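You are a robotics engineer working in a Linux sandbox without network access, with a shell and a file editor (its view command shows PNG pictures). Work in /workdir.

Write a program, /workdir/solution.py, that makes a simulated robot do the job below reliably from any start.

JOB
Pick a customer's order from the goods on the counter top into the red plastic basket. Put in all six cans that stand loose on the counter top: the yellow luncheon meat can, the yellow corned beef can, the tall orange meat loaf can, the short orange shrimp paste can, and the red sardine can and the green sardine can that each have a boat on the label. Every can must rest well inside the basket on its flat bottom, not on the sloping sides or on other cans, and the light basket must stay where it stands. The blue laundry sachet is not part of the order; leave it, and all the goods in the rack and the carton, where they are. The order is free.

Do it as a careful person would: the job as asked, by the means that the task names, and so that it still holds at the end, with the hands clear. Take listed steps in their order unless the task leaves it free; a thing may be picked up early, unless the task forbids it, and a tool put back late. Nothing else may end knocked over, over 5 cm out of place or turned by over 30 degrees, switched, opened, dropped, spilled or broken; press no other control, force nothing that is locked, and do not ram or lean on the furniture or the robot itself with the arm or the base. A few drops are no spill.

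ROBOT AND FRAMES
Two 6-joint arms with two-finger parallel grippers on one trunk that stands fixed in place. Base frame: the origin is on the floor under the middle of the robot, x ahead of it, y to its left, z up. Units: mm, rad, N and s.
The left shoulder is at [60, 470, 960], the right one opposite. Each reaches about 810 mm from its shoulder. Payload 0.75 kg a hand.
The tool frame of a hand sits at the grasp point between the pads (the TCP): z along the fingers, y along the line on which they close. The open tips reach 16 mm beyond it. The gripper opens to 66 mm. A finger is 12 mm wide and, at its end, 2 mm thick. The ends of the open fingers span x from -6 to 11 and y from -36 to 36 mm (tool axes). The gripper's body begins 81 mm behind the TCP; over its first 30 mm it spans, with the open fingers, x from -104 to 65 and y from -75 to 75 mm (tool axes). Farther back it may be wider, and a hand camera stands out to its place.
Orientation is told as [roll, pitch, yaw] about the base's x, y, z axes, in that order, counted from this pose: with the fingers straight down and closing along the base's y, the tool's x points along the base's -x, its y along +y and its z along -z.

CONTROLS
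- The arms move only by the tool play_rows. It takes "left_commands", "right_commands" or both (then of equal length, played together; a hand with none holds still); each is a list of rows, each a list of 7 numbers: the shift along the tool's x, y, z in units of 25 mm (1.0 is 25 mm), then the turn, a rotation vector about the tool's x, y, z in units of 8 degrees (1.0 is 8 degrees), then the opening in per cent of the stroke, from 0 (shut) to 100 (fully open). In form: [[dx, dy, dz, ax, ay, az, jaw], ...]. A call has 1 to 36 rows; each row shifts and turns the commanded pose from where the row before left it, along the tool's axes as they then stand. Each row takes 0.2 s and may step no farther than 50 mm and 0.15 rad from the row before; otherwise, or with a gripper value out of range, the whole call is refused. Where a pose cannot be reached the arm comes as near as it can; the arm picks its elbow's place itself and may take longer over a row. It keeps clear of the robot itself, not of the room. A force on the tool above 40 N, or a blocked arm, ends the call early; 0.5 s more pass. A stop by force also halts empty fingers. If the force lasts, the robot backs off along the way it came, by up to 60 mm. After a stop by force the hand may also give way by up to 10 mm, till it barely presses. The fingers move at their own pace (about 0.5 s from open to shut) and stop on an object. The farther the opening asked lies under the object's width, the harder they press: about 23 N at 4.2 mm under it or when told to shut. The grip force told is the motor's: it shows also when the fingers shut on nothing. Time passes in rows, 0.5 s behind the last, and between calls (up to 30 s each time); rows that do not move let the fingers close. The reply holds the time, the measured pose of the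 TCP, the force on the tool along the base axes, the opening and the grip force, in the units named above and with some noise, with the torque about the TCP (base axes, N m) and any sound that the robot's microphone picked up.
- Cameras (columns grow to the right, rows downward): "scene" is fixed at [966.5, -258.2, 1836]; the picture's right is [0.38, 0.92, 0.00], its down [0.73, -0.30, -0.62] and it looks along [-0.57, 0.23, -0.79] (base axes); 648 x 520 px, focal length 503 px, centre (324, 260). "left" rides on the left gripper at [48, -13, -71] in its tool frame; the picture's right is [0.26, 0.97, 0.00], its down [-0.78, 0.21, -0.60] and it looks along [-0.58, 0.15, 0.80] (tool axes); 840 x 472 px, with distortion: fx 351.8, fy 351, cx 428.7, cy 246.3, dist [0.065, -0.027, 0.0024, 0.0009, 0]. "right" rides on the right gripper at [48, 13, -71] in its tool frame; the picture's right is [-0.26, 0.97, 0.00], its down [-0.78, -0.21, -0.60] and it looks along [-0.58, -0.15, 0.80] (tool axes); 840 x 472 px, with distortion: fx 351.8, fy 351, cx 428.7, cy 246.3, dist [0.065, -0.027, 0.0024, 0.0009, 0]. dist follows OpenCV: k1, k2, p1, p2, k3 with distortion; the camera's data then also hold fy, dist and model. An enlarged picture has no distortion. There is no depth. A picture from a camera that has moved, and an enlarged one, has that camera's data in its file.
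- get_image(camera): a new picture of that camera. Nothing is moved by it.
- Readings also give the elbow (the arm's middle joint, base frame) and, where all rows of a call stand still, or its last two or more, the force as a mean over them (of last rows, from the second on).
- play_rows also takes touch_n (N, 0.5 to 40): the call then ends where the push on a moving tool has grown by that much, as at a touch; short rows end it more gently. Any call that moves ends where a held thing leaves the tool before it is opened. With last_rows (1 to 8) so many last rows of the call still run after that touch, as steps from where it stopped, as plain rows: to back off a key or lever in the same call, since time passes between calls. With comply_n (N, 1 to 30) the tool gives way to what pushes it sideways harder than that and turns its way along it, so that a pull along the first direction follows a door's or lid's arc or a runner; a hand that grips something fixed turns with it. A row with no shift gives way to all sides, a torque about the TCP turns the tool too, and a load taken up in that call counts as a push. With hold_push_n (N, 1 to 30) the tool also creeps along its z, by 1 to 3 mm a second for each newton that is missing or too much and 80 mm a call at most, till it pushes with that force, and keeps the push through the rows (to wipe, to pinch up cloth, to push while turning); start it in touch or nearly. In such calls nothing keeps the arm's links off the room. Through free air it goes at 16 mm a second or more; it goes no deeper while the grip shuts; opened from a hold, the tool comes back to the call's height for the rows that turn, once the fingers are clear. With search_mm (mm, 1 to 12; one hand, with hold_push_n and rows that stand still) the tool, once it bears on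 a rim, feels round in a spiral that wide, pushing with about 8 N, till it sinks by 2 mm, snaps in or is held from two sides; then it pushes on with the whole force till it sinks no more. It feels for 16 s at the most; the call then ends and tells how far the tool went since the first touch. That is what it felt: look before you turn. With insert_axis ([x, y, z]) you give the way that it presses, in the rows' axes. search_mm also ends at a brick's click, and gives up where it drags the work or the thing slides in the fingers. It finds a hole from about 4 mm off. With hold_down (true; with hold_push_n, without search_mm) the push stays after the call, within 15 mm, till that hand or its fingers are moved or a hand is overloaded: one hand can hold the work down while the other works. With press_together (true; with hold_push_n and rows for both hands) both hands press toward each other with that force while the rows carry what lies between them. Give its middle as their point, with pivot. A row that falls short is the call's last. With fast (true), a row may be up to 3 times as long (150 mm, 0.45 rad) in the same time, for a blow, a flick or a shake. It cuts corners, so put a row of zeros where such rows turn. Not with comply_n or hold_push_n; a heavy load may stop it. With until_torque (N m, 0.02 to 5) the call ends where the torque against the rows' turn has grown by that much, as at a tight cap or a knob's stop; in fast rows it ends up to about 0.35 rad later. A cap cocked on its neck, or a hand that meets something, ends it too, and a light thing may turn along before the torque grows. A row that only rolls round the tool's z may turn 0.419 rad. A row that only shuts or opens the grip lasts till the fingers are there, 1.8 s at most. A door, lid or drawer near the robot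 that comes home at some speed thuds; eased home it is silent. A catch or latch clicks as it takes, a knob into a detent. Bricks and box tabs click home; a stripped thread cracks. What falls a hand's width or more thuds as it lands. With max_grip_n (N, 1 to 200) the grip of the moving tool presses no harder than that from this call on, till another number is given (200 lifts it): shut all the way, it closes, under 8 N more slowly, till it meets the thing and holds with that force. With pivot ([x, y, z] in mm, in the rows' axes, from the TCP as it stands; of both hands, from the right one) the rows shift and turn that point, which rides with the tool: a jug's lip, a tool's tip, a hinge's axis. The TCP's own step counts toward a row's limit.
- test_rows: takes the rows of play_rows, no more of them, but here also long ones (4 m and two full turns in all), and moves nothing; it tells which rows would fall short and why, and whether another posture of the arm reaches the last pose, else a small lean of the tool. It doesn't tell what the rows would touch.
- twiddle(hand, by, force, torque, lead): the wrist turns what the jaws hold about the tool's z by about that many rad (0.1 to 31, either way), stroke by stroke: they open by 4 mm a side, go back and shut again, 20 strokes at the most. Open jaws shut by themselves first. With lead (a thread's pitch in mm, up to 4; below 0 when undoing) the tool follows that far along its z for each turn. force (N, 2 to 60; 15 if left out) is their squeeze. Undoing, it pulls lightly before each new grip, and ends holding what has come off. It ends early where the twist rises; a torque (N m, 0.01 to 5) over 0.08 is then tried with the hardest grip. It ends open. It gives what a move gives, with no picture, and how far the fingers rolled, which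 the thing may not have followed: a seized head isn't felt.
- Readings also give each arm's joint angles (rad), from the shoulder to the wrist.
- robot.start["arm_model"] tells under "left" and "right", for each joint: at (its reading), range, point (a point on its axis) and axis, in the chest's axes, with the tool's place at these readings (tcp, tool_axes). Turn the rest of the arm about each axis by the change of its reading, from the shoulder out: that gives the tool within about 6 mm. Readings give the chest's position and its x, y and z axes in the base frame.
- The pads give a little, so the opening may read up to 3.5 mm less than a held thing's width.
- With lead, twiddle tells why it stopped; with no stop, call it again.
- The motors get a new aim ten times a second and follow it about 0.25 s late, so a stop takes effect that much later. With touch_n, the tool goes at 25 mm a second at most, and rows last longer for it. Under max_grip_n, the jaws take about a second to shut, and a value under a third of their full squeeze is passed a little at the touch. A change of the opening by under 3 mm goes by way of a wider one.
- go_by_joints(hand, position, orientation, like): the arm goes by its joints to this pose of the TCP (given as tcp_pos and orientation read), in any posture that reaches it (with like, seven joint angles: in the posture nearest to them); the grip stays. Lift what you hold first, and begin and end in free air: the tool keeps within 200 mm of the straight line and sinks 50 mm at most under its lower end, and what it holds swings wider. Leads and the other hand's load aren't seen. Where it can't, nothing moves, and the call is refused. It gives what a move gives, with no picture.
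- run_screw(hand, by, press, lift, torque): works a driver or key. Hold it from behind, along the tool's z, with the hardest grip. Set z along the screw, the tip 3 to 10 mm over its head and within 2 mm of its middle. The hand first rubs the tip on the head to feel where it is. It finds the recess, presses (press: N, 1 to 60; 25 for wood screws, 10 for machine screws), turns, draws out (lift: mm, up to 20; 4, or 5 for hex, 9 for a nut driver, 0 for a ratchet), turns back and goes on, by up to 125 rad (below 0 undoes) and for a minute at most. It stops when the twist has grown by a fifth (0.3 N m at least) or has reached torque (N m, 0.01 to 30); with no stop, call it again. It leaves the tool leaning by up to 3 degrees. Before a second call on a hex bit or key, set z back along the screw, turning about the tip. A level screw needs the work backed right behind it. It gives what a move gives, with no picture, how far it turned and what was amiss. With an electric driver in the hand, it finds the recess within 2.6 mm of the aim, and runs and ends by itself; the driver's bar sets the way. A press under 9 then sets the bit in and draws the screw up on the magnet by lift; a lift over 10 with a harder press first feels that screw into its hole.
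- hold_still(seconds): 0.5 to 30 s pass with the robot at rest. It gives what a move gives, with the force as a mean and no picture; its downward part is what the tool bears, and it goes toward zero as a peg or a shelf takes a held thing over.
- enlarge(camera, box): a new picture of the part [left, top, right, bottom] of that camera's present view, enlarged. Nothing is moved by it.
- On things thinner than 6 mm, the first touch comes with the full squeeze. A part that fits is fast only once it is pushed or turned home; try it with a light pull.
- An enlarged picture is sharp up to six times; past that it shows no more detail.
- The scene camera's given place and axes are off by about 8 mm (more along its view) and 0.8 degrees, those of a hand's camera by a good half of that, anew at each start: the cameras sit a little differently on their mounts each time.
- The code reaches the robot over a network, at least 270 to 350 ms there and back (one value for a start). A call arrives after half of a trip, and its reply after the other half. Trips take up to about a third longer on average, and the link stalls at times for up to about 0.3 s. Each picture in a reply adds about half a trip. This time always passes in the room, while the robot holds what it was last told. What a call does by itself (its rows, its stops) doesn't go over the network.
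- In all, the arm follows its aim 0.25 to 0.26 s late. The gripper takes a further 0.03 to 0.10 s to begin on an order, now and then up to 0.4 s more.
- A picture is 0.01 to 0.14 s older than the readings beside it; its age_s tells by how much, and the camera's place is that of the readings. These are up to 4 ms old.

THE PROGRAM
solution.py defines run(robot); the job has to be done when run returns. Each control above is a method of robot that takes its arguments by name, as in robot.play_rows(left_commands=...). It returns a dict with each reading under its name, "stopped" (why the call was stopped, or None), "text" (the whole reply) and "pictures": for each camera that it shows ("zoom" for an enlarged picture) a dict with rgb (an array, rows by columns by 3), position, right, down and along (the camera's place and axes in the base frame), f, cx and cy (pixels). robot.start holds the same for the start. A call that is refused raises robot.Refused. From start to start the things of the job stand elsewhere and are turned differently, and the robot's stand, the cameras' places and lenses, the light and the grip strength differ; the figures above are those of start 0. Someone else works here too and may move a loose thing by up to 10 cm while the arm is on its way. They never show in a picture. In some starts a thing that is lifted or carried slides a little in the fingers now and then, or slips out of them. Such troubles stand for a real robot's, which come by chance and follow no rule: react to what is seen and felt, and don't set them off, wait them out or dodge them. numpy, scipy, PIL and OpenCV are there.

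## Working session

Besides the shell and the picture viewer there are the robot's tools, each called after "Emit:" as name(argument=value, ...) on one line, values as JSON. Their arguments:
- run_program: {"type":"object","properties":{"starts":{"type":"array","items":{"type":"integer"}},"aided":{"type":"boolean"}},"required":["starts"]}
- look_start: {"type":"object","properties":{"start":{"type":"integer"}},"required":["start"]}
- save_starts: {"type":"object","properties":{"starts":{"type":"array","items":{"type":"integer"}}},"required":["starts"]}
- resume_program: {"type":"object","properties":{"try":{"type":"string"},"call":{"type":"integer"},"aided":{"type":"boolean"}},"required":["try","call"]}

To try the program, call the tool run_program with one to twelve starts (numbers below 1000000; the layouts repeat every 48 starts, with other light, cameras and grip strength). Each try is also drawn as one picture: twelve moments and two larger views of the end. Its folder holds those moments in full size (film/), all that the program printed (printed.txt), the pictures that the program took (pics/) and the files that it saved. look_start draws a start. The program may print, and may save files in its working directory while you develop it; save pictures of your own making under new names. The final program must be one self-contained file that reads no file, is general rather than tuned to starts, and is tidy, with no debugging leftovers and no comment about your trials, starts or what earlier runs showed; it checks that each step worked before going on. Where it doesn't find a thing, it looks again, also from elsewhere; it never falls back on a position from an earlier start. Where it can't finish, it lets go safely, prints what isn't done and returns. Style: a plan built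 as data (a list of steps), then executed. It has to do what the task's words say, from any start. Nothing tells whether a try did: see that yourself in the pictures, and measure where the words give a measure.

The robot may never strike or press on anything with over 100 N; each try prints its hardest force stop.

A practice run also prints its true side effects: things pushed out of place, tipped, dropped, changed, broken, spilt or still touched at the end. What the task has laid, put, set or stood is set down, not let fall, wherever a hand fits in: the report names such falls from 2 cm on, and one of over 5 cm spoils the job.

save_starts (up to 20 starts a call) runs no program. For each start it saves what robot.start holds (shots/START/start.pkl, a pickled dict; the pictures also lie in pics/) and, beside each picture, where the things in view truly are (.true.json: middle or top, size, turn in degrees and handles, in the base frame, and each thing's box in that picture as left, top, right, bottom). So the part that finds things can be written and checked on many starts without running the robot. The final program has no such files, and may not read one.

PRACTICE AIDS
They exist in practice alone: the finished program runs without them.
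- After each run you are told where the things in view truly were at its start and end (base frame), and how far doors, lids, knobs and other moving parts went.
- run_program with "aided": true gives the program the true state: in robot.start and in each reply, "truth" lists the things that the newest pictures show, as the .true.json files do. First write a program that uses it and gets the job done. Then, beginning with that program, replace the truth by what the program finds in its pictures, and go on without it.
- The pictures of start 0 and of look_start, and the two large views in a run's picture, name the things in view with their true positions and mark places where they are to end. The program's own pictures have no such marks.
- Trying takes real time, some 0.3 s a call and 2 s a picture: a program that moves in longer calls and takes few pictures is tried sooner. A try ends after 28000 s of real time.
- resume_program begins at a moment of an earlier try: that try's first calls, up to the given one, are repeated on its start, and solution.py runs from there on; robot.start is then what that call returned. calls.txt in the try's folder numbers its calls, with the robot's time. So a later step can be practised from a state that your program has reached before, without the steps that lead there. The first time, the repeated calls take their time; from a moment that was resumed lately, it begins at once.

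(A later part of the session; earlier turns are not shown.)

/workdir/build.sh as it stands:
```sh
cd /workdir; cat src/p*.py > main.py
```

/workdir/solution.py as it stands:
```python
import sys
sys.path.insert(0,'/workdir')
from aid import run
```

```bash
cd /workdir && cat src/p3a_view.py src/p3b_find.py
```

```text
# ---------------------------------------------------------------- pictures

BLURS = np.array([0.6, 1.2, 2.4, 4.8, 9.6])
MAP_UNIT = np.float32(4000)         # maps are kept as whole numbers

COUNTER_RGB = (0.62, 0.55, 0.46)
COUNTER_SAMPLES = grid(np.arange(400, 700, 15), np.arange(-450, 600, 15), [COUNTER_Z])

# Least and greatest hue in degrees, least and greatest saturation, least brightness.
COLOURS = {"yellow": (33, 60, 0.56, 2, 0.25), "orange": (14, 28, 0.48, 2, 0.2), "red": (-15, 12, 0.48, 2, 0.1),
           "green": (85, 185, 0.16, 2, 0.04), "card": (24, 34, 0.42, 0.6, 0.15), "blue": (195, 235, 0.5, 2, 0.1),
           "bare": (22, 44, 0.12, 0.42, 0.2)}


def step(x):
    return np.clip(x + 0.5, 0, 1)


def edge_maps(rgb):
    """The slopes of a picture, with doubled angles: as they are, and compared with their surroundings."""
    slopes = 0
    for plane, weight in zip(cv2.split(cv2.cvtColor(rgb, cv2.COLOR_RGB2Lab)), (0.25, 0.375, 0.375)):
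        x, y = cv2.Scharr(plane, -1, 1, 0, scale=weight), cv2.Scharr(plane, -1, 0, 1, scale=weight)
        slopes += np.dstack([x * x - y * y, 2 * x * y])
    strength = np.sqrt(cv2.magnitude(*cv2.split(slopes))) + 1e-6
    slopes /= (strength * (cv2.GaussianBlur(strength, (0, 0), 3) * 2 + 14))[..., None]
    yield "edge", slopes
    yield "strength", strength / 1000


def colour_maps(rgb):
    hue, saturation, value = cv2.split(cv2.cvtColor(rgb, cv2.COLOR_RGB2HSV))
    hue = (hue + 60) % 360 - 60
    for name, (first, last, low, high, bright) in COLOURS.items():
        yield name, (step(np.minimum(hue - first, last - hue) / 3) * step(value / bright - 1)
                     * step(np.minimum(saturation - low, high - saturation) / 0.1))
    yield "dark", step((0.3 - value) / 0.3)
    yield "robot", np.float32((value < 0.42) & (saturation < 0.2))
    yield "open", np.ones_like(value)


def pick_out(image, pixels):
    flat = pixels.reshape(-1, pixels.shape[-1]).astype(np.complex64)
    values = np.concatenate([cv2.remap(image, part.real, part.imag, cv2.INTER_LINEAR)
                             for part in np.array_split(flat, len(flat) // 30000 + 1)])
    return values.reshape(pixels.shape + values.shape[2:])


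class View:
    """A picture with its camera, and maps of its edges and colours."""

    def __init__(self, picture):
        self.position = np.array(picture["position"], float)
        self.axes = Rotation.from_matrix([picture[k] for k in ("right", "down", "along")]).as_matrix()
        f, cx, cy = (picture[k] for k in ("f", "cx", "cy"))
        self.lens = np.array([[f, 0, cx], [0, picture.get("fy", f), cy], [0, 0, 1]])
        rgb = np.float32(picture["rgb"]) / 255
        if "dist" in picture:
            rgb = cv2.remap(rgb, *cv2.initUndistortRectifyMap(self.lens, np.array(picture["dist"], float), None, self.lens,
                                                              rgb.shape[1::-1], cv2.CV_32FC1),
                            cv2.INTER_LINEAR, borderMode=cv2.BORDER_REPLICATE)
        cv2.GaussianBlur(rgb, (0, 0), 0.7, rgb)
        rgb *= self.balance(rgb)
        self.maps = {(name, 0): np.int16(values * MAP_UNIT) for find in (edge_maps, colour_maps) for name, values in find(rgb)}

    def balance(self, rgb):
        """The gains that take out the camera's colour cast, judged by the bare counter."""
        rgb = pick_out(rgb, self.pixels(COUNTER_SAMPLES))
        bare = rgb[(rgb.min(1) > 0.55 * rgb.max(1)) & (rgb.max(1) > 0.35) & (rgb[:, 0] > rgb[:, 2])]
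        return COUNTER_RGB / np.median(bare, 0) if len(bare) > 40 else 1

    def carry(self, turn, shift):
        """Turns the camera about the origin, then shifts it."""
        self.position, self.axes = turn @ self.position + shift, self.axes @ turn.T

    def levelling(self):
        """The turn of the camera that brings the room's straight edges onto the base's axes."""
        power = (self.maps["strength", 0] * (1000 / MAP_UNIT)) ** 2
        slopes = unit(np.float32(self.maps["edge", 0])) * power[..., None]
        mean, total = (cv2.GaussianBlur(m, (0, 0), 2.5) for m in (slopes, power))
        curved = np.uint8(self.maps["robot", 0] + self.maps["red", 0] > 0.3 * MAP_UNIT)
        curved[[0, -1]] = curved[:, [0, -1]] = 1
        rows, columns = np.nonzero((length(mean) > 0.93 * total) & (power > 60)
                                   & (cv2.dilate(curved, np.ones((11, 11))) == 0))
        across = heading(np.arctan2(*mean[rows, columns].T[::-1]) / 2)
        planes = unit(np.c_[across, -dot(across, np.c_[columns, rows])] @ self.lens @ self.axes)
        vector = np.zeros(3)
        for slack in np.radians(np.geomspace(5, 0.7, 14)):
            normals = planes @ rotation(vector).T
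            nearest = np.eye(3)[abs(normals).argmin(1)]
            miss, slope = dot(normals, nearest), np.cross(normals, nearest)
            weighted = slope.T / (1 + (miss / slack) ** 2) ** 2
            vector -= np.linalg.solve(weighted @ slope + 0.1 * np.eye(3), weighted @ miss)
        return rotation(vector)

    def ignore(self, corners):
        """Blanks out something that is in the way, given its corners."""
        pixels = self.pixels(corners)
        hull = cv2.convexHull(np.int32(np.c_[pixels.real, pixels.imag]))
        for name in ("edge", "open"):
            cv2.fillConvexPoly(self.maps[name, 0], hull, (0, 0))
            cv2.polylines(self.maps[name, 0], [hull], True, (0, 0), 9)

    def scale(self, point):
        """Pixels to the millimetre at a point."""
        return self.lens[0, 0] / length(point - self.position)

    def pixels(self, points):
        """Picture places as complex numbers, column + row j."""
        seen = (points - self.position[..., None, :]) @ np.swapaxes(self.lens @ self.axes, -1, -2)
        return (seen[..., 0] + 1j * seen[..., 1]) / np.maximum(seen[..., 2], 1e-3)

    def sample(self, name, pixels, blur):
        if (name, blur) not in self.maps:
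            self.maps[name, blur] = cv2.GaussianBlur(self.maps[name, 0], (0, 0), blur)
        return pick_out(self.maps[name, blur], pixels) / MAP_UNIT

    def colour(self, name, points, blur):
        """The share of the points that show a colour."""
        return self.sample(name, self.pixels(points), blur).mean(-1)

    def edge(self, curve, blur):
        """How well a curve follows an edge: about 1 on a clear one, about 0 on bare or busy ground."""
        pixels = self.pixels(curve)
        edges = self.sample("edge", (pixels[..., 1:] + pixels[..., :-1]) / 2, blur)
        along = np.exp(2j * np.angle(np.diff(pixels)))
        return -(edges[..., 0] * along.real + edges[..., 1] * along.imag).mean(-1) * np.hypot(1, blur / 1.2)


def blur_for(doubt):
    return BLURS[abs(np.log(BLURS / (0.3 * doubt))).argmin()]


def fit(score, guess, spread, pixels_per_mm, rng, rounds=14, count=400):
    """Climbs to the best score from about a guess; returns the figures found and their score.

    The pictures are blurred at first to match the doubt in the first figures, which are places.
    """
    mean, spread = np.array(guess, float), np.array(spread, float)
    cover, best, best_score = np.diag(spread ** 2), mean, -np.inf
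    for _ in range(rounds):
        blur = blur_for(pixels_per_mm * np.sqrt(np.diag(cover)[:2].mean()))
        tries = np.vstack([best, rng.multivariate_normal(mean, cover, count)])
        order = np.argsort(0.01 * (((tries - guess) / spread) ** 2).sum(-1) - score(tries, blur))
        elite, best = tries[order[:count // 12]], tries[order[0]]
        mean, cover = elite.mean(0), 0.2 * cover + 0.8 * np.cov(elite.T)
    return best, float(score(best[None], BLURS[0])[0])


def best_fit(repeats, *problem, **options):
    return max((fit(*problem, **options) for _ in range(repeats)), key=lambda found: found[1])


def peaks(score, guesses, spread, pixels_per_mm, rng, count):
    """Climbs from the best few of many guesses, taking only one from each neighbourhood."""
    if not len(guesses):
        return []
    blur = blur_for(2 * spread[0] * pixels_per_mm)
    values = np.concatenate([score(part, blur) for part in np.array_split(guesses, len(guesses) // 2000 + 1)])
    found = []
    while len(found) < count and values.max() > -np.inf:
        guess = guesses[values.argmax()]
        found.append(fit(score, guess, spread, pixels_per_mm, rng, rounds=8, count=150))
        values[length(guesses[:, :2] - guess[:2]) < 6 * spread[0]] = -np.inf
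    return sorted(found, key=lambda peak: -peak[1])


class CanShape:
    """Curves on cans with these lid centres and axes, measured from the end that a camera faces."""

    def __init__(self, view, lid, axis, height):
        over = dot(view.position - lid, axis)[..., None]
        toward = view.position - lid - over * axis
        self.flipped, self.open = over < -height, (over > 0) | (over < -height)
        self.end, self.axis = lid - self.flipped * height * axis, np.where(self.flipped, -axis, axis)
        self.height, self.front = height, unit(toward)
        self.side = np.cross(self.axis, self.front)
        self.half = np.arccos(np.minimum(CAN_R / length(toward), 0.95))[..., None]

    def points(self, angle, depth, radius=CAN_R - 0.4):
        angle, depth = np.broadcast_arrays(angle, depth)
        return (self.end[..., None, :] - depth[..., None] * self.axis[..., None, :]
                + radius * (np.cos(angle)[..., None] * self.front[..., None, :]
                            + np.sin(angle)[..., None] * self.side[..., None, :]))

    def near_arc(self, depth):
        return self.points(self.half * np.linspace(-1, 1, 13), depth)

    def crest(self, beyond=0.0):
        """The outline of the nearer end against what lies behind it."""
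        along = np.linspace(-1, 1, 19)
        angle = np.where(self.open, np.pi + (np.pi - self.half) * along, self.half * along)
        return self.points(angle, 0.5 - 0.5 * beyond, CAN_R - 0.4 + beyond)

    def flank(self, sign, beyond=0.0):
        return self.points(sign * self.half, np.linspace(4, self.height - 4, 11), CAN_R - 0.8 + beyond)

    def label(self):
        across, down = grid(np.linspace(-0.85, 0.85, 7), np.linspace(0.15, 0.9, 5)).T
        return self.points(self.half * across, self.height * down)

    def face(self, radius, count=12):
        return self.points(np.linspace(0, 2 * np.pi, count), 2.0, radius)

    def along_outline(self, measure):
        """The weighted mean of some measure over the curves that show as edges."""
        return (0.26 * measure(self.crest()) + 0.2 * measure(self.near_arc(3.5))
                + 0.14 * measure(self.near_arc(self.height - 0.5))
                + 0.2 * measure(self.flank(-1)) + 0.2 * measure(self.flank(1)))

    def tab_sides(self):
        """The long sides of a pull tab on the nearer end, at every turn and a few heights."""
        x = np.linspace(-8, 19, 14)
        y = np.interp(x, (0, 11, 20), (8.4, 6.3, 2.3))
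        turn, depth, aside = grid(np.radians(np.arange(0, 360, 5)), np.arange(0.5, 4), (-1.5, 0, 1.5)).T[..., None]
        return [self.points(turn + sign * np.arctan2(y, x), depth, np.hypot(x, y)[:, None])
                + aside[..., None] * self.side for sign in (-1, 1)]


# ---------------------------------------------------------------- finding things

GLIMPSED, SEEN, SURE = 0.38, 0.5, 0.62      # the least scores of a can
MIDDLE = np.array([450, 50, RIM_Z])


@dataclass
class Sighting:
    can: Can
    score: float
    view: View

    def clashes(self, other):
        """Whether the two cannot both be true."""
        a, b = (line(can.foot, can.lid, 7)[2:5] for can in (self.can, other.can))
        lids = self.view.pixels(np.array([self.can.lid, other.can.lid]))
        return (length(a[:, None, :2] - b[:, :2]).min() < 2 * CAN_R - 10
                or self.view is other.view and abs(lids[0] - lids[1]) < 15 * self.view.scale(self.can.lid))


def finger_edges(opening, reach):
    """For either finger, the ends of its outline's edges in the tool frame: (finger, edge, end, xyz)."""
    far, near, outer = np.array([[-1.7, 0, 16], [7.8, 0, 16], [7.8, 3, 16]]) + (0, opening / 2, 0)
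    edges = np.array([(far, near), (far, far + np.multiply((-0.347, 0.093, -1), reach)),
                      (outer, outer + np.multiply((0.22, 0.377, -1), reach))])
    return np.array([edges * (1, side, 1) for side in (-1, 1)])


def finger_score(view, shift, blur):
    """How well the open fingers' outline fits a view in the tool frame, if the camera sits off by a shift."""
    total = 0
    for side, edges in zip((-1, 1), finger_edges(STROKE, 30)):
        for ends, inward in zip(edges, ((0, 0, -2), (2, 0, 0), (-1.4, -1.4 * side, 0))):
            curve = line(*ends, 13) - shift[:, None]
            total += (view.edge(curve, blur) + view.colour("dark", curve + inward, blur)
                      - view.colour("dark", curve - inward, blur)) / 6
    return total


def counter_grid(spacing, *more):
    return grid(np.arange(230, 760, spacing), np.arange(-580, 780, spacing), *more)


def basket_score(view, pose, blur):
    """How well a basket's outline parts red from the rest. A fourth figure in the pose raises it."""
    rise = pose[..., 3:].sum(-1, keepdims=True)
    rings = [at_height(oval(pose[..., :3], axes, 90), z + rise) for axes, z in
             ((RIM_AXES, RIM_Z - RIM_R), (HANDLE_AXES, HANDLE_Z - RIM_R), (np.add(FLOOR_AXES, 1), COUNTER_Z + 2))]
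    rim, handle, foot = (view.pixels(ring) for ring in rings)
    outward = 1j * np.exp(1j * np.angle(np.roll(rim, -1, -1) - np.roll(rim, 1, -1)))
    depth = ((rings[0] - view.position[..., None, :]) * view.axes[..., None, 2, :]).sum(-1)
    raised = np.maximum(((handle - rim) / outward).real * (np.arange(90) >= 45), 0)
    outline = rim + outward * np.maximum(raised + RIM_R * view.lens[0, 0] / depth, ((foot - rim) / outward).real)
    inside, outside = (view.sample("red", outline + side * (1 + blur) * outward, blur) for side in (-1, 1))
    return (inside - outside).mean(-1)


def find_basket(view, height_doubt, rng):
    """The basket's pose and its seeming height over the counter, or None."""
    guesses = counter_grid(12, np.arange(0, np.pi, np.pi / 10), [0])
    guesses = guesses[view.colour("red", at_height(oval(guesses[:, :3], RIM_AXES, 12), RIM_Z), BLURS[2]) > 0.4]
    if not len(guesses):
        return None
    score, scale = partial(basket_score, view), view.scale(np.r_[guesses[0, :2], RIM_Z])
    rough, _ = peaks(score, guesses, (10, 10, 0.2, height_doubt), scale, rng, 2)[0]
    pose, value = max((fit(score, rough + (0, 0, turn, 0), (6, 6, 0.1, height_doubt), scale, rng, rounds=20)
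                       for turn in (0, np.pi) * 2), key=lambda found: found[1])
    return pose if value > 0.4 else None


def carton_score(view, xy, blur):
    """How well a carton's flaps fit the brown in a view."""
    (x, y), total = CARTON_HALF, 0
    flaps = [[(-x, s * y, 100), (x, s * y, 100), (x, s * (y + SIDE_FLAP), 92), (-x, s * (y + SIDE_FLAP), 92)] for s in (-1, 1)]
    flaps.append([(-x, -y, 100), (-x, y, 100), (-x - FRONT_FLAP, y, 14), (-x - FRONT_FLAP, -y, 14)])
    for corners, weight in zip(np.array(flaps, float), (1.5, 0.5, 0.5)):
        origin = at_height(xy, COUNTER_Z)[:, None]
        for k in range(4):
            side = origin + line(corners[k - 1], corners[k], 15)
            inward = corners[(k + 1) % 4] - corners[k]
            inward *= 5 / length(inward)
            total += weight / 4 * (view.edge(side, blur) + view.colour("card", side + inward, blur)
                                   - view.colour("card", side - inward, blur))
            total += weight / 8 * view.colour("card", side + 5 * inward, blur)
    return total


def find_carton(views, rng):
    def score(xy, blur):
        return sum(carton_score(view, xy, blur) for view in views)

    guesses = grid(np.arange(600, 900, 8), np.arange(150, 700, 8))
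    xy, value = peaks(score, guesses, (6, 6), views[0].scale(np.array([700, 300, CARTON_Z])), rng, 3)[0]
    return xy if value > 0.9 else None


def find_sachet(view):
    spots = grid(np.arange(450, 800, 5), np.arange(-350, 500, 5))
    blue = view.colour("blue", at_height(oval(at_height(spots, 0), 18, 8), COUNTER_Z + 5), BLURS[2])
    return spots[blue > 0.8 * blue.max()].mean(0) if blue.max() > 0.4 else None


def label_score(view, can):
    """A bonus where a can's side has the colour of its kind and its lid has not, else a penalty."""
    shape = CanShape(view, can.lid, can.axis, can.height)
    side, lid = (view.colour(can.colour, points, BLURS[0]) for points in (shape.label(), shape.face(17)))
    return 0.5 * np.minimum(side, 0.15) + 0.4 * np.minimum(side, 0.45) - 0.4 * lid - 0.1


def can_score(view, can, blur):
    return CanShape(view, can.lid, can.axis, can.height).along_outline(partial(view.edge, blur=blur))


def lid_score(view, can, blur):
    return view.edge(CanShape(view, can.lid, can.axis, can.height).face(CAN_R - 0.4, 40), blur)


def shows(view, can, colour):
    """The share of a can's place in the picture that has some colour."""
    shape = CanShape(view, can.lid, can.axis, can.height)
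    return view.colour(colour, shape.face(15) if can.in_basket else shape.label(), BLURS[0])


def ends_are_right(view, lid, axis, height):
    """Whether the pull tab is at the end taken for the lid; None where neither end shows well."""
    shape = CanShape(view, lid, axis, height)
    if dot(unit(view.position - shape.end), shape.axis) < 0.3 or view.colour("open", shape.face(15), 0) < 0.9:
        return None
    has_tab = sum(view.edge(side, BLURS[0]) for side in shape.tab_sides()).max() > 0.48
    return has_tab != shape.flipped.item()


def known_cans(view, scene, kinds, rng):
    """Sightings of the scene's cans about where they should be. Of packed ones only the lids show."""
    for can in (can for can in scene.cans if can.kind in kinds):
        def at(pose):
            return replace(can, xy=pose[..., :2], lying=None if can.upright else pose[..., 2])

        def score(poses, blur):
            return (lid_score if can.packed else can_score)(view, at(poses), blur)

        pose, value = best_fit(3, score, np.r_[can.xy, can.lying or 0], (4, 4, 0.1), view.scale(can.lid), rng,
                               rounds=9, count=150)
        if not can.packed:
            yield Sighting(at(pose), value + label_score(view, at(pose)) + 0.1, view)
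        elif value > 0.38 and length(pose[:2] - can.xy) > 8:
            inside = depth_inside(scene.basket, FLOOR_AXES, pose[:2]) > CAN_R - 2
            yield Sighting(replace(at(pose), packed=inside), value + 0.2, view)
        else:
            hidden = can.top < RIM_Z and shows(view, can, "red") < 0.85
            yield Sighting(can, max(value + 0.25, hidden * (SURE + 0.01)), view)


def zones(view, scene):
    """The places in a view where a can may be: (on the counter, False) and (in the basket, True)."""
    spots = counter_grid(4)
    spots = spots[view.sample("open", view.pixels(at_height(spots, COUNTER_Z + CAN_R)[:, None]), 0)[:, 0] > 0]
    if scene.carton is not None:
        spots = spots[(abs(spots - scene.carton) > np.add(CARTON_HALF, 15)).any(1)]
    depth = depth_inside(scene.basket, RIM_AXES, spots)
    return (spots[depth < -12], False), (spots[depth > CAN_R], True)


def standing_cans(view, scene, kinds, rng):
    for (spots, in_basket), alike in product(zones(view, scene), (kinds - {"short"}, kinds & {"short"})):
        def score(xy, blur):
            return can_score(view, Can(min(alike), xy, in_basket), blur)

        for xy, value in peaks(score, spots, (3, 3), view.scale(MIDDLE), rng, 14 - 7 * in_basket) if alike else ():
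            for can in (Can(kind, xy, in_basket) for kind in sorted(alike)):
                yield Sighting(can, value + label_score(view, can), view)


def lying_cans(view, scene, kinds, rng):
    """Where no end shows, the foot is taken to be the end nearer to where the can toppled."""
    for (spots, in_basket), kind in product(zones(view, scene), sorted(kinds)):
        def score(poses, blur):
            can = Can(kind, poses[:, :2], in_basket, poses[:, 2])
            return can_score(view, can, blur) + label_score(view, can)

        if len(spots):
            middles = at_height(oval(spots, 20, 8), COUNTER_Z + CAN_R)
            spots = spots[view.colour(Can(kind, spots).colour, middles, BLURS[2]) > 0.15]
        guesses = np.vstack([at_height(spots, turn) for turn in np.arange(0, np.pi, np.pi / 14)])
        for pose, value in peaks(score, guesses, (3, 3, 0.12), view.scale(MIDDLE), rng, 6):
            can = Can(kind, pose[:2], in_basket, pose[2])
            right = ends_are_right(view, can.lid, can.axis, can.height)
            can.ends_known = right is not None
            if right is None:
                ways = [can.xy - old.xy for old in scene.cans if old.kind == kind and not old.packed]
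                right = dot(min(ways, key=length, default=0), heading(can.lying)) >= 0
            can.lying += 0 if right else np.pi
            yield Sighting(can, value - 0.08, view)


def choose(sightings, least):
    """The best sightings that do not clash and that the order has room for."""
    chosen = []
    for new in sorted(sightings, key=lambda sighting: -sighting.score):
        if (new.score > least and new.can.kind in lacking(old.can for old in chosen)
                and not any(new.clashes(old) for old in chosen)):
            chosen.append(new)
    return chosen


def pinpoint(view, can, lid, axis, doubt, sway, rng):
    """The lid and the axis of a can close by, from a guess at both, and the clearness of its outline.

    A seam or the rim's inner edge can pass for the outline, so what lies just beyond it counts too.
    """
    guess, spread, scale = np.r_[lid, axis], np.r_[doubt, sway], view.scale(lid)

    def score(tries, blur):
        shape = CanShape(view, tries[:, :3], unit(tries[:, 3:]), can.height)
        beyond = sum(view.colour(can.colour, shape.flank(sign, 1.5 + blur / scale), blur) for sign in (-1, 1))
        beyond += view.edge(shape.crest(1.2), BLURS[0]) * (blur < scale / 2)
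        return (shape.along_outline(partial(view.edge, blur=blur)) - 0.1 * beyond
                - 0.012 * (((tries - guess) / spread) ** 2).sum(-1))

    fine = np.minimum(spread, np.repeat((2.0, 0.06), 3))
    rough = peaks(score, guess + spread * rng.normal(size=(5000, 6)), fine, scale, rng, 4)[0][0]
    best, _ = best_fit(3, score, rough, fine, scale, rng, rounds=10, count=250)
    shape = CanShape(view, best[:3], unit(best[3:]), can.height)
    edges, shown = (shape.along_outline(partial(measure, blur=BLURS[0]))
                    for measure in (view.edge, partial(view.colour, "open")))
    return best[:3], unit(best[3:]), edges / max(shown, 0.5)
```

```bash
cd /workdir && cat src/p3c_eyes.py aid.py t/plan.py t/ed.py; ls t runs
```

```text
class Eyes:
    """Takes the pictures, and keeps what is known of how the cameras truly sit."""

    def __init__(self, robot, arms, rng):
        self.robot, self.rng = robot, rng
        self.shift = np.zeros(3)                                # of the scene camera
        self.drift = {hand: np.zeros(3) for hand in HANDS}      # from surveyed places to an arm's readings
        self.mounts = {}
        for hand, arm in arms.items():
            view = View(robot.start["pictures"][hand])
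            tcp, axes = read_pose(robot.start, hand)
            view.carry(axes.T, -tcp @ axes)
            shift, _ = best_fit(3, partial(finger_score, view), np.zeros(3), (6, 6, 6), 3.5, rng)
            self.mounts[hand] = view.position + shift, view.axes

    def scene_view(self, sharp=True):
        """The scene camera's view; a sharp one is put together from its enlarged quarters."""
        picture = self.robot.get_image(camera="scene")["pictures"]["scene"]
        if sharp:
            whole = np.float32(picture["rgb"])
            high, wide = whole.shape[0] // 2, whole.shape[1] // 2
            rgb = np.zeros((4 * high, 4 * wide, 3), np.float32)
            for top, left in product((high, 0), (wide, 0)):
                picture = self.robot.enlarge(camera="scene", box=[left, top, left + wide, top + high])["pictures"]["zoom"]
                part = np.float32(picture["rgb"])
                gain = np.median((whole[top:top + high, left:left + wide] + 1) / (part[::2, ::2] + 1))
                rgb[2 * top:2 * (top + high), 2 * left:2 * (left + wide)] = part * gain
            picture = {**picture, "rgb": rgb}
        view = View(picture)
        view.position += self.shift
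        return view

    def hand_view(self, arm):
        """A hand camera's view, placed by the arm's readings, with the fingers blanked out."""
        view = View(self.robot.get_image(camera=arm.hand)["pictures"][arm.hand])
        view.position, view.axes = self.mounts[arm.hand]
        for finger in finger_edges(arm.read("grip_width"), 62):
            view.ignore(finger.reshape(-1, 3))
        view.carry(arm.axes, arm.tcp)
        return view

    def level_view(self, arm):
        """A hand's view from high up, levelled by the room's edges, and the turn that this took."""
        view = self.hand_view(arm)
        turn = view.levelling()
        view.carry(turn, arm.tcp - turn @ arm.tcp - self.drift[arm.hand])
        return view, turn

    def calibrate(self, arm, basket):
        """From a look at the basket, learns how far a hand is from where its readings put it."""
        view, turn = self.level_view(arm)
        pose, value = best_fit(3, partial(basket_score, view), np.r_[basket, 0], (9, 9, 0.05, 6),
                               view.scale(at_height(basket[:2], RIM_Z)), self.rng, rounds=18)
        if value < 0.35:
            raise NotThere(f"the {arm.hand} hand does not see the basket")
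        arm.twist = arm.twist @ arm.axes.T @ turn @ arm.axes
        self.drift[arm.hand] += at_height(pose[:2] - basket[:2], 0)
        view.position -= np.r_[pose[:2] - basket[:2], pose[3]]
        return view

    def follow_basket(self, view, scene):
        """The scene with the basket, and what it holds, where a view shows it."""
        pose = find_basket(view, 0.5, self.rng)
        if pose is None:
            return scene
        turn = wrap(2 * (pose[2] - scene.basket[2])) / 2
        if length(pose[:2] - scene.basket[:2]) < 7 and abs(turn) < 0.15:
            return scene
        cans = [replace(can, xy=pose[:2] + turned(can.xy - scene.basket[:2], turn)) if can.in_basket else can
                for can in scene.cans]
        return replace(scene, basket=pose[:3], cans=cans)

    def check_unmoved(self, scene):
        view = self.scene_view(sharp=False)
        if self.follow_basket(view, scene) is not scene:
            raise Trouble("the basket has been moved")
        for can in scene.cans:
            if not can.in_basket and shows(view, can, "bare") > 0.75:
                raise Trouble(f"the {can.kind} can has been moved")

    def locate(self, arm, can, lid, axis, doubt):
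        """The lid and the axis of a can before an open hand. A can found to lie the other way is marked so."""
        view, sway = self.hand_view(arm), (0.03, 0.03, 0.001) if can.upright else (0.07, 0.07, 0.02)
        lid, axis, clearness = pinpoint(view, can, lid, axis, (doubt, doubt, 4), sway, self.rng)
        if clearness < 0.33:
            raise NotThere(f"the {arm.hand} hand does not see the {can.kind} can")
        if not can.upright and not can.ends_known:
            right = ends_are_right(view, lid, axis, can.height)
            can.ends_known = right is not None
            if can.ends_known and not right:
                can.lying += np.pi
                raise Trouble(f"the {can.kind} can lies the other way round")
        return lid, axis

    def follow_load(self, arm, can):
        """Brings the held can's place in the fingers up to date, where it is clearly seen to have slid."""
        axis = arm.axes @ arm.load_axis
        lid, axis, clearness = pinpoint(self.hand_view(arm), can, arm.place + can.height * axis, axis,
                                        3 + 6 * abs(axis), 0.06 - 0.05 * abs(axis), self.rng)
        if clearness > 0.64 and length(lid - can.height * axis - arm.place) > 4:
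            arm.bear(lid - can.height * axis, axis)


import sys, pickle, numpy as np, dev
sys.path.insert(0,'/workdir')
import main as M
np.set_printoptions(suppress=True,precision=1,linewidth=200)
class Spy:
    def __init__(s,robot):
        s.robot=robot; s.start=robot.start; s.Refused=robot.Refused; s.n=0; s.log=[]; s.things={}; s.notes=[]; s.sachet=None; s.absorb(robot.start); s.tag=''; s.t=0
    def absorb(s,r):
        T=r.get('truth',[]); b=[t for t in T if t['name']=='plastic basket']
        if b: s.things['basket']=b[0]
        c=dev.carton_of(T)
        for t in T:
            if 'sachet' in t['name'] and abs(t['centre'][2]-925)<8 and t['centre'][1]<250: s.sachet=t
        if c is not None: s.things['carton']=c
        for t in T:
            if t['name'].endswith(' can') and 'fish' not in t['name']:
                n=t['name']
                if n.startswith('boat'):
                    if 'red' not in s.things and t['centre'][1]>s.things['basket']['centre'][1]: n='red'
                    elif 'green' not in s.things and t['centre'][1]<s.things['basket']['centre'][1]: n='green'
                    else:
                        two=[u for u in T if u['name']==t['name']]
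                        d=lambda u,k: np.linalg.norm(np.array(u['centre'])-s.things[k]['centre']) if k in s.things else 1e4
                        n=min(('red','green'),key=lambda k:d(t,k))
                        if len(two)==2:
                            o=[u for u in two if u is not t][0]
                            if d(o,n)<d(t,n): n='green' if n=='red' else 'red'
                s.things[n]=t
    def __getattr__(s,name):
        def f(**k):
            r=getattr(s.robot,name)(**k); s.n+=1; s.absorb(r); s.t=r.get('time',s.t)
            e={a:b for a,b in r.items() if a not in('pictures','text','truth')}
            s.log.append(dict(n=s.n,call=name,args=k,reply=e,things=dict(s.things),tag=s.tag,sachet=s.sachet,truth=r.get('truth') if r.get('pictures') else None,pics={c:{a:b for a,b in p.items() if a!='rgb'} for c,p in r.get('pictures',{}).items()}))
            if r.get('stopped') or any('out of reach' in k for k in r): log('   STOP',s.n,r.get('stopped'),[(k,r[k]) for k in r if 'out of reach' in k])
            snd=[l for l in r['text'].split('\n') if 'sound' in l or 'heard' in l]
            if snd: log('   SOUND',s.n,snd)
            return r
        return f
    def save(s): pickle.dump(s.log,open('log.pkl','wb'))
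def cans(spy): return {n:t for n,t in spy.things.items() if n not in('basket','carton')}

import time, traceback
def log(*a): print(*a,file=open('notes.txt','a'))
SPY=None
def desc(c): return '%s%s%s%s'%(c.kind,np.round(c.xy).astype(int).tolist(),'P' if c.packed else 'B' if c.in_basket else '','' if c.upright else ' lying %.0f%s'%(np.degrees(c.lying),'!' if c.ends_known else '?'))
def truth_of(can,near=None):
    C=[(n,t) for n,t in cans(SPY).items() if dev.KIND.get(n,n)==can.kind]
    if not C: return None
    xy=can.xy if near is None else near
    return min(C,key=lambda nt:np.linalg.norm(np.array(nt[1]['centre'][:2])-xy))[1]
def wrap(cls,name,before=None,after=None,tag=None):
    f=getattr(cls,name)
    def g(*a,**k):
        old=SPY.tag
        if tag: SPY.tag=tag(*a,**k) if callable(tag) else tag
        if before: before(*a,**k)
        try: r=f(*a,**k)
        finally: SPY.tag=old
        if after: after(r,*a,**k)
        return r
    setattr(cls,name,g)
def install():
    M.print=lambda *a: (log('!!',SPY.n,*a),print(*a))
    def after_survey(r,p):
        out=[]
        for c in p.scene.cans:
            t=truth_of(c); out.append(desc(c)+('' if t is None else ' e%.0f'%np.linalg.norm(np.array(t['centre'][:2])-c.xy)+(' TILT%.0f'%t['tilt'] if t['tilt']>3 else '')))
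        log('SURVEY',SPY.n,'t%.0f cpu%.0f'%(SPY.t,time.process_time()),'; '.join(out),'| scores',LAST.get('choose'))
    wrap(M.Picker,'survey',after=after_survey,tag='survey')
    def after_choose(r,s,least):
        if least==M.SEEN: LAST['choose']=[round(float(n.score),2) for n in r]
    wrap(M,'choose',after=after_choose)
    def after_fix(r,p):
        b=SPY.things.get('basket'); sc=p.scene
        log('FIX',SPY.n,'basket',sc.basket[:2],'%.0f'%np.degrees(sc.basket[2]),None if b is None else (np.array(b['centre'][:2]),b['yaw']),'carton',sc.carton,SPY.things.get('carton'),'sachet',sc.sachet,'shift',p.eyes.shift,'drift',p.eyes.drift,'twist',[np.degrees(M.Rotation.from_matrix(a.twist).as_rotvec()) for a in p.arms.values()])
    wrap(M.Picker,'find_fixtures',after=after_fix,tag='fix')
    wrap(M.Picker,'look_at',before=lambda p,xy,hand=None:log('  look_at',SPY.n,xy,hand),tag='look')
    def before_move(p,m):
        LAST['move']=m
        log('MOVE',SPY.n,'t%.0f'%SPY.t,m.hand,desc(m.can),np.degrees(m.pick),'->',desc(m.goal),np.degrees(m.place),'depth',m.depth,m.shy,'slant'*m.slanting,'drawn'*m.drawn)
    wrap(M.Picker,'carry_out',before=before_move)
    def after_pin(r,view,can,lid,axis,doubt,sway,rng): LAST['pin']=(r,lid,axis)
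    wrap(M,'pinpoint',after=after_pin)
    def after_loc(r,e,arm,can,lid,axis,doubt):
        t=truth_of(can); (l,a,c),_,_=LAST['pin']; yaw=arm.wish[0]
        log('   loc',SPY.n,'d%d clear %.2f'%(doubt,c),'moved',l-lid,'lid-tcp',np.r_[M.turned((l-arm.place)[:2],-yaw),(l-arm.place)[2]],'err',arm.place-arm.aim,'' if t is None else ('seen-true',l-a*can.height/2-t['centre']))
    wrap(M.Eyes,'locate',after=after_loc,tag='locate')
    def before_load(e,arm,can): LAST['point']=arm.point.copy()
    def after_load(r,e,arm,can):
        (l,a,c),l0,a0=LAST['pin']; t=truth_of(can,arm.place[:2]); d=(l-can.height*a)-(l0-can.height*a0)
        log('   load',SPY.n,'clear %.2f'%c,'foot moved',d,'axis',np.degrees(a-a0),'TAKEN' if (arm.point!=LAST['point']).any() else '','err',arm.place-arm.aim,'w',arm.read('grip_width'),'' if t is None else ('true-read',np.array(t['centre'])-M.UP*can.height/2-arm.place,'tilt',t['tilt']))
    wrap(M.Eyes,'follow_load',before=before_load,after=after_load,tag='load')
    def before_grip(arm,opening):
        if opening: log('   open',SPY.n,'place',arm.place,'err',arm.place-arm.aim,'F',arm.read('contact_force'))
    def after_grip(r,arm,opening):
        if not opening: log('   shut',SPY.n,'w',arm.read('grip_width'),'F',arm.read('contact_force'))
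    wrap(M.Arm,'grip',before=before_grip,after=after_grip)
    def after_plan(r,scene,rng): log('PLAN',SPY.n,'cpu%.0f'%time.process_time(),[(m.hand[0],m.can.kind,desc(m.goal)) for m in r])
    wrap(M,'make_plan',after=after_plan)
    def verdict(p):
        b=SPY.things.get('basket')
        if b:
            b=np.array([*b['centre'][:2],np.radians(b['yaw'])])
            log('END t%.0f calls %d cpu %.0f'%(SPY.t,SPY.n,time.process_time()),[(dev.KIND.get(n,n),round(float(M.depth_inside(b,M.FLOOR_AXES,np.array(t['centre'][:2])))-27,1),t['tilt'],t['foot_top_z'][0]) for n,t in cans(SPY).items()])
    wrap(M.Picker,'report',before=verdict)
LAST={}
def run(robot):
    global SPY
    SPY=Spy(robot); install()
    try: M.run(SPY)
    except Exception:
        log(traceback.format_exc()); raise
    finally: SPY.save()
import sys,time; sys.path.insert(0,'/workdir')
import main as M, dev, numpy as np, cv2
np.set_printoptions(suppress=True,precision=1,linewidth=200)
def desc(c): return '%s%s%s%s'%(c.kind,np.round(c.xy).astype(int).tolist(),'P' if c.packed else 'B' if c.in_basket else '','' if c.upright else ' lying %.0f%s'%(np.degrees(c.lying),'!' if c.ends_known else '?'))
def scene(s):
    sc=dev.true_scene(M,s)
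    sc.bounds=cv2.convexHull(np.float32(np.vstack([M.oval(sc.basket,M.FLOOR_AXES,24)]+[M.oval(c.xy,27,12) for c in sc.cans])))
    return sc
if __name__=='__main__':
  for s in map(int,sys.argv[1:]):
    sc=scene(s); t=time.time(); P=M.make_plan(sc,np.random.default_rng(0))
    print('start',s,len(sc.cans),'cans','%.1fs'%(time.time()-t),'basket',sc.basket,'carton',sc.carton)
    for m in P: print('   ',m.hand,desc(m.can),np.degrees(m.pick),'->',desc(m.goal),np.degrees(m.place),m.depth,'slant'*m.slanting,'drawn'*m.drawn)
def edit(p,*pairs):
    p='/workdir/'+p; s=open(p).read()
    for a,b in pairs:
        assert s.count(a)==1,(p,a,s.count(a))
        s=s.replace(a,b)
    open(p,'w').write(s)
runs:
003_start0
004_start5
005_start11
006_start0
007_start8
008_start10
008_start14
008_start2
008_start9
009_start18
009_start21
009_start24
010_start18
010_start21
011_start21
012_start10
012_start14
013_start10
014_start14
015_start0
015_start1
015_start11
015_start12
015_start13
015_start16
015_start17
015_start19
015_start4
015_start5
015_start6
015_start8
016_start4
017_start1
017_start14
017_start15
017_start2
017_start20
017_start34
017_start5
017_start7
018_start0
018_start1
018_start10
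018_start12
018_start14
018_start15
018_start3
018_start7
019_start15
020_start15
020_start34
020_start50
020_start53
020_start54
020_start56
020_start57
020_start68

t:
bask.py
camerr.py
cart.py
col.py
crop.py
deep.py
deep2.py
depth.py
ed.py
fing.py
hover.py
joints.py
jumps.py
lie.py
load.py
loc.py
locv.py
mem.py
pack.py
place.py
place2.py
plan.py
prof.py
reg.py
show.py
surv.py
surv2.py
tab.py
tab2.py
```

```bash
cd /workdir && sh build.sh && cp main.py solution.py && wc solution.py && cat dev.py | head -80
```

```text
 1667  9893 79911 solution.py
import json, numpy as np
KIND={'luncheon meat can':'yellow','corned beef can':'yellow','meat loaf can':'orange','shrimp paste can':'short'}
def carton_of(things):
    for t in things:
        if t['name']=='sardine carton': return np.array(t["centre"][:2])
        if t['name']=='sardine carton front flap': return np.array([t['centre'][0]+112,t["centre"][1]])
        if t['name']=='card drawer': return np.array([t['centre'][0]+257,t["centre"][1]-32])
CARTON={0:(805,400),4:(805,400),5:(755,400),8:(755,400)}
def true_scene(M,s):
    allt=sum((json.load(open(f'/workdir/shots/{s}/pics/000_{c}.true.json'))['things'] for c in ('scene','left','right')),[])
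    b=[t for t in allt if t['name']=='plastic basket'][0]
    cans={(t['name'],*t['centre'][:2]) for t in allt if t['name'].endswith(' can') and 'fish' not in t['name']}
    cs=[M.Can(KIND.get(n,'red' if y>b['centre'][1] else 'green'),np.array([x,y])) for n,x,y in sorted(cans)]
    car=carton_of(allt)
    if car is None and s in CARTON: car=np.array(CARTON[s],float)
    return M.Scene(np.array([*b['centre'][:2],np.radians(b['yaw'])]),cs,car)
```

Emit:
run_program(starts=[11,13])

```text
start 11: the program ran to its end; ended at 587 s after 277 calls; force stops 1, the hardest at 40 N; side effects: none; picture: runs/021_start11/film.png
truly, at the start (base frame, mm): shrimp paste can middle [540.0, -178.0, 947.0], turned 123.0 degrees; plastic basket middle [477.0, 187.0, 963.0], turned 5.0 degrees; luncheon meat can middle [391.0, 395.0, 964.0], turned -107.0 degrees; boat-label sardine can middle [432.0, -56.0, 964.0], turned -78.0 degrees; boat-label sardine can middle [485.0, 379.0, 964.0], turned -172.0 degrees; corned beef can middle [462.0, 594.0, 964.0], turned -121.0 degrees; meat loaf can middle [394.0, -183.0, 964.0], turned -132.0 degrees; red basket handle middle [482.0, 123.0, 1010.0], turned to -0.0 degrees (shut 0.0, open 180.0); sardine carton front flap middle [643.0, 400.0, 983.0], turned to 248.0 degrees (shut 0.0, open 252.0); card drawer middle [498.0, 432.0, 848.0], slid to 0.0 (shut 0.0, open 280.0)
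truly, at the end (base frame, mm): shrimp paste can middle [520.0, 140.0, 950.0], turned 14.0 degrees; plastic basket middle [478.0, 186.0, 963.0], turned 5.0 degrees; luncheon meat can middle [393.0, 176.0, 967.0], turned 142.0 degrees; boat-label sardine can middle [563.0, 199.0, 967.0], turned -17.0 degrees; boat-label sardine can middle [436.0, 230.0, 967.0], turned 128.0 degrees; corned beef can middle [502.0, 227.0, 967.0], turned -151.0 degrees; meat loaf can middle [452.0, 144.0, 967.0], turned -113.0 degrees; red basket handle middle [483.0, 122.0, 1010.0], turned to -0.0 degrees (shut 0.0, open 180.0)
truly, parts that move: red basket handle turns from 0 (shut) to 180 (open) degrees: -0 at the start, -0 to -0 on the way, -0 at the end; sardine carton front flap turns from 0 (shut) to 252 (open) degrees: 248 at the start, 248 to 248 on the way, 248 at the end; card drawer slides from 0 (shut) to 280 (open) mm: 0 at the start, 0 to 0 on the way, 0 at the end; sardine carton right flap turns from 0 (shut) to 194 (open) degrees: 186 at the start, 186 to 186 on the way, 186 at the end; cloth drawer slides from 0 (shut) to 280 (open) mm: 0 at the start, 0 to 0 on the way, 0 at the end; sardine carton left flap turns from 0 (shut) to 194 (open) degrees: 186 at the start, 186 to 186 on the way, 186 at the end

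start 13: the program ran to its end; ended at 450 s after 211 calls; force stops 1, the hardest at 40 N; side effects: none; picture: runs/021_start13/film.png
truly, at the start (base frame, mm): shrimp paste can middle [645.0, -317.0, 947.0], turned 105.0 degrees; plastic basket middle [410.0, -57.0, 963.0], turned 31.0 degrees; luncheon meat can middle [483.0, 248.0, 964.0], turned 39.0 degrees; boat-label sardine can middle [355.0, -346.0, 964.0], turned 60.0 degrees; boat-label sardine can middle [564.0, 149.0, 964.0], turned 17.0 degrees; corned beef can middle [364.0, 297.0, 964.0], turned -110.0 degrees; meat loaf can middle [534.0, -345.0, 964.0], turned 54.0 degrees; sardine carton front flap middle [593.0, 350.0, 983.0], turned to 248.0 degrees (shut 0.0, open 252.0); card drawer middle [448.0, 382.0, 848.0], slid to 0.0 (shut 0.0, open 280.0); fish-label sardine can middle [648.0, 437.0, 968.0], turned -92.0 degrees; sardine carton left flap middle [705.0, 521.0, 1017.0], turned to 186.0 degrees (shut 0.0, open 194.0)
truly, at the end (base frame, mm): shrimp paste can middle [434.0, 3.0, 950.0], turned 134.0 degrees; plastic basket middle [410.0, -56.0, 963.0], turned 31.0 degrees; luncheon meat can middle [370.0, -29.0, 967.0], turned 19.0 degrees; boat-label sardine can middle [431.0, -69.0, 967.0], turned 99.0 degrees; boat-label sardine can middle [395.0, -112.0, 967.0], turned -62.0 degrees; corned beef can middle [489.0, -27.0, 967.0], turned -100.0 degrees; meat loaf can middle [335.0, -88.0, 967.0], turned 54.0 degrees; red basket handle middle [443.0, -111.0, 1010.0], turned to -0.0 degrees (shut 0.0, open 180.0)
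truly, parts that move: sardine carton front flap turns from 0 (shut) to 252 (open) degrees: 248 at the start, 248 to 248 on the way, 248 at the end; card drawer slides from 0 (shut) to 280 (open) mm: 0 at the start, 0 to 0 on the way, 0 at the end; sardine carton left flap turns from 0 (shut) to 194 (open) degrees: 186 at the start, 186 to 186 on the way, 186 at the end; red basket handle turns from 0 (shut) to 180 (open) degrees: -0 at the start, -0 to -0 on the way, -0 at the end; sardine carton right flap turns from 0 (shut) to 194 (open) degrees: 186 at the start, 186 to 186 on the way, 186 at the end; cloth drawer slides from 0 (shut) to 280 (open) mm: 0 at the start, 0 to 0 on the way, 0 at the end; sardine carton back flap turns from 0 (shut) to 196 (open) degrees: 192 at the start, 192 to 192 on the way, 192 at the end
```

View /workdir/runs/021_start11/film.png

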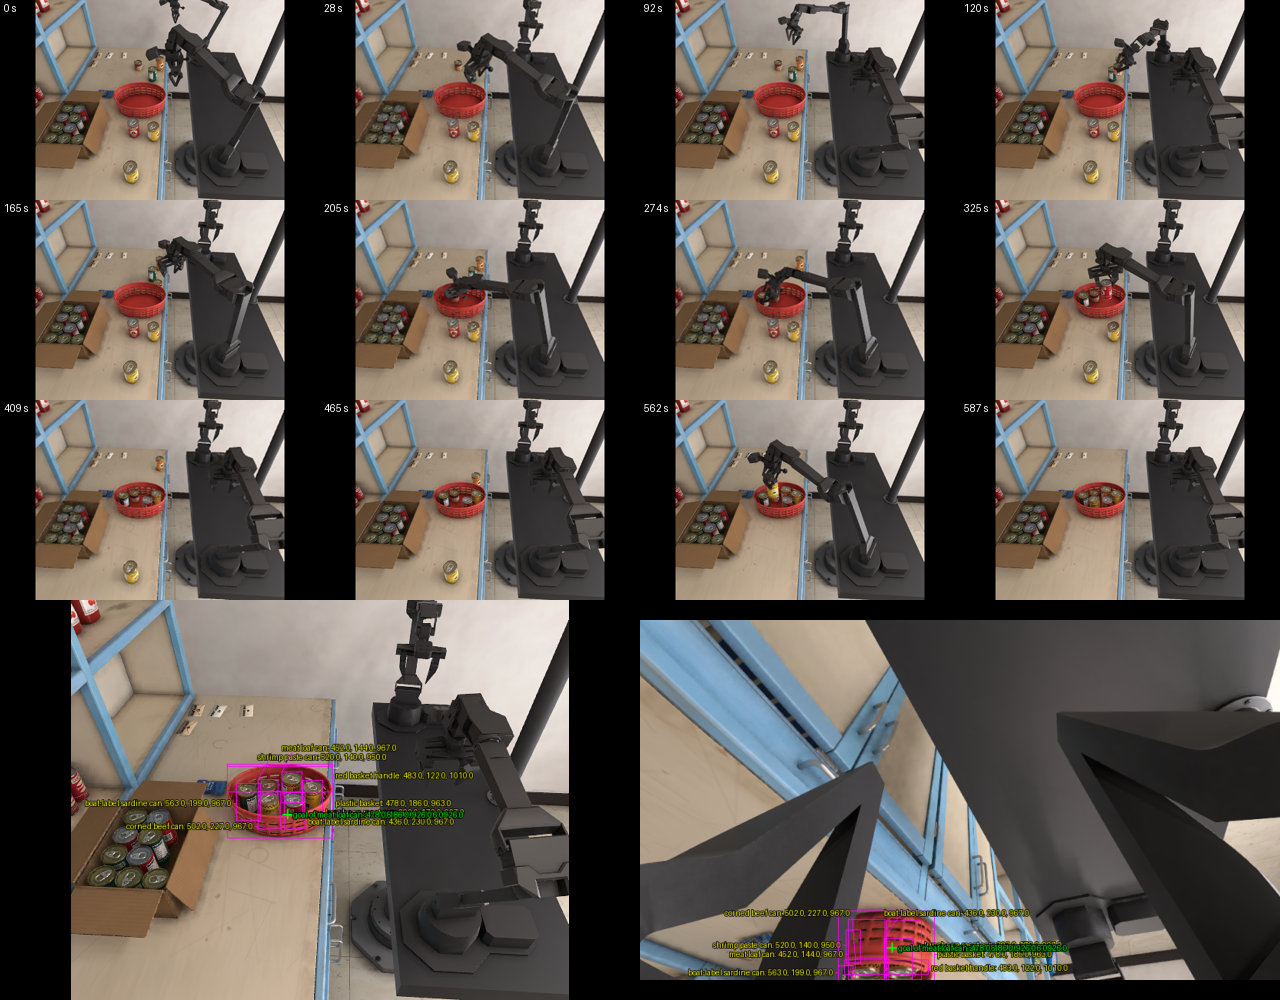

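```bash
cd /workdir && cat runs/021_start11/printed.txt runs/021_start13/printed.txt; cat runs/020_start15/notes.txt | tail -40 | cut -c1-260
```

```text
   open 112 place [398.  -65.3 924.6] err [-1.5  0.1  6. ] F [ 3.1 -2.8  8.2]
SURVEY 122 t235 cpu77 yellow[397, -70]P e5; green[495, 11]P e0; orange[340, -338] e6; short[437, 39]P e2; yellow[299, 187] e2; red[647, 195] e5 | scores [0.96, 0.95, 0.94, 0.88, 0.87, 0.73]
MOVE 122 t235 right orange[340, -338] [30. 20.  0.] -> orange[453, -39]P [30. 20.  0.] depth 14.0 0.0  
   loc 124 d11 clear 0.67 moved [ 5.   3.4 -1.2] lid-tcp [  92.8    0.4 -100.5] err [-2.  -0.2  1.8] ('seen-true', array([ 0.2,  3.1, -1.5]))
   loc 129 d7 clear 0.68 moved [-0.6 -2.6  1.4] lid-tcp [  3.1  -2.3 -27.3] err [-0.5 -2.1  0.8] ('seen-true', array([-0.1,  0.7, -0. ]))
   loc 131 d4 clear 0.76 moved [-0.5 -0.4  0.7] lid-tcp [-1.2 -2.1 13.1] err [-1.2 -0.1  2.4] ('seen-true', array([-0.4,  0.2,  0.6]))
   shut 132 w 52.8 F [-3.9 -1.6  3.9]
   load 134 clear 0.78 foot moved [-0.1 -0.1 -0.5] axis [ 0.1 -0.1  0. ]  err [-1.1 -0.5 -0.4] w 52.8 ('true-read', array([-0.1, -2.2, -0.1]), 'tilt', 0)
   load 136 clear 0.75 foot moved [ 0.  -0.1 -0.3] axis [-0.  -0.1 -0. ]  err [-1.5 -0.5 -0.3] w 52.8 ('true-read', array([-4. ,  2.1, -0.8]), 'tilt', 6)
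   load 141 clear 0.33 foot moved [10.4  0.  -3.6] axis [-3.6  0.1 -0.1]  err [-1.4  0.2 -2.4] w 52.8 ('true-read', array([-0.8,  4.7, -0.8]), 'tilt', 0)
   open 142 place [454.2 -43.1 923.7] err [-0.7 -0.4  4.3] F [11.1 11.7 13.9]
SURVEY 152 t285 cpu87 green[495, 11]P e0; yellow[395, -62]P e3; yellow[299, 187] e2; orange[453, -39]P e0; short[437, 39]P e2; red[647, 195] e5 | scores [0.95, 0.91, 0.87, 0.85, 0.75, 0.73]
PLAN 152 cpu98 [('l', 'yellow', 'yellow[375, 12]P')]
MOVE 152 t285 left yellow[299, 187] [-50.  20.   0.] -> yellow[375, 12]P [-60.  20.   0.] depth 14.0 0.0  
   loc 154 d11 clear 0.63 moved [-0.5 -2.5 -2.5] lid-tcp [  88.1   -1.4 -101.2] err [-1.6  0.9  1.2] ('seen-true', array([-0.7, -2.6, -2.8]))
   loc 159 d7 clear 0.64 moved [-0.1  2.6  1.9] lid-tcp [  4.3   2.  -29.8] err [-1.1  1.7  1. ] ('seen-true', array([-1. , -0.1, -0.9]))
   loc 161 d4 clear 0.73 moved [-0.1  1.2  0.7] lid-tcp [-1.1  2.1 14.6] err [-2.   0.6  1. ] ('seen-true', array([-0.5,  0.6, -0.2]))
   shut 162 w 53.0 F [-2.7  1.7  5. ]
   load 164 clear 0.73 foot moved [ 0.4  0.1 -0.1] axis [-0.2 -0.2 -0. ]  err [ 0.4 -0.6  1.2] w 53.0 ('true-read', array([1.6, 0. , 2.1]), 'tilt', 1)
   load 166 clear 0.83 foot moved [ 0.2 -0.   0.1] axis [-0.1 -0.1 -0. ]  err [ 0.2  0.  -0.6] w 53.0 ('true-read', array([ 0.6, -0. ,  0.7]), 'tilt', 0)
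   load 171 clear 0.64 foot moved [ 2.5 -6.3  7.7] axis [-2.6  4.9 -0.2] TAKEN err [-1.3  0.8  0. ] w 53.0 ('true-read', array([-3.2,  4.3, -8. ]), 'tilt', 1)
   open 172 place [376.   14.4 931.1] err [ 0.5 -1.8 14.1] F [ 13.2 -16.9   8.1]
SURVEY 183 t347 cpu110 green[495, 11]P e0; yellow[395, -62]P e3; yellow[372, 22]P e3; orange[453, -39]P e0; short[437, 39]P e2; red[648, 199] e2 | scores [0.95, 0.9, 0.86, 0.85, 0.77, 0.74]
PLAN 183 cpu127 [('l', 'red', 'red[308, -176]'), ('r', 'red', 'red[336, -42]P')]
PLAN 183 cpu127 [('l', 'red', 'red[513, 187]'), ('l', 'red', 'red[308, -176]'), ('r', 'red', 'red[336, -42]P')]
MOVE 183 t347 left red[648, 199] [ 5. 75.  0.] -> red[513, 187] [ 5. 75.  0.] depth 36.0 18.0 slant drawn
!! 185 Trouble: the left hand does not see the red can.
  look_at 192 [648.1 198.7] None
  look_at 196 [413.7 -17.5] None
SURVEY 200 t412 cpu144 green[495, 11]P e0; yellow[372, 22]P e3; yellow[395, -62]P e3; orange[453, -39]P e0; short[437, 39]P e2; red[646, 203] e3 | scores [0.95, 0.91, 0.9, 0.85, 0.76, 0.61]
PLAN 200 cpu160 [('l', 'red', 'red[308, -176]'), ('r', 'red', 'red[336, -42]P')]
PLAN 200 cpu160 [('l', 'red', 'red[511, 191]'), ('l', 'red', 'red[308, -176]'), ('r', 'red', 'red[336, -42]P')]
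MOVE 200 t412 left red[646, 203] [ 5. 75.  0.] -> red[511, 191] [ 5. 75.  0.] depth 36.0 18.0 slant drawn
!! 202 Trouble: the left hand does not see the red can.
  look_at 209 [646.5 202.8] None
  look_at 213 [413.7 -17.5] None
SURVEY 217 t474 cpu176 green[495, 11]P e0; yellow[372, 22]P e3; yellow[395, -62]P e3; orange[453, -39]P e0; short[437, 39]P e2; red[649, 205] e6 | scores [0.95, 0.91, 0.9, 0.85, 0.76, 0.6]
PLAN 217 cpu185 []
END t474 calls 217 cpu 185 [('short', 14.2, 0, 923.0), ('yellow', 14.6, 0, 923.0), ('green', 11.5, 0, 923.0), ('red', -226.7, 0, 920.0), ('yellow', 18.2, 0, 923.0), ('orange', 26.8, 0, 923.0)]
!! 217 Not done: the red can could not be stood in the basket.
```

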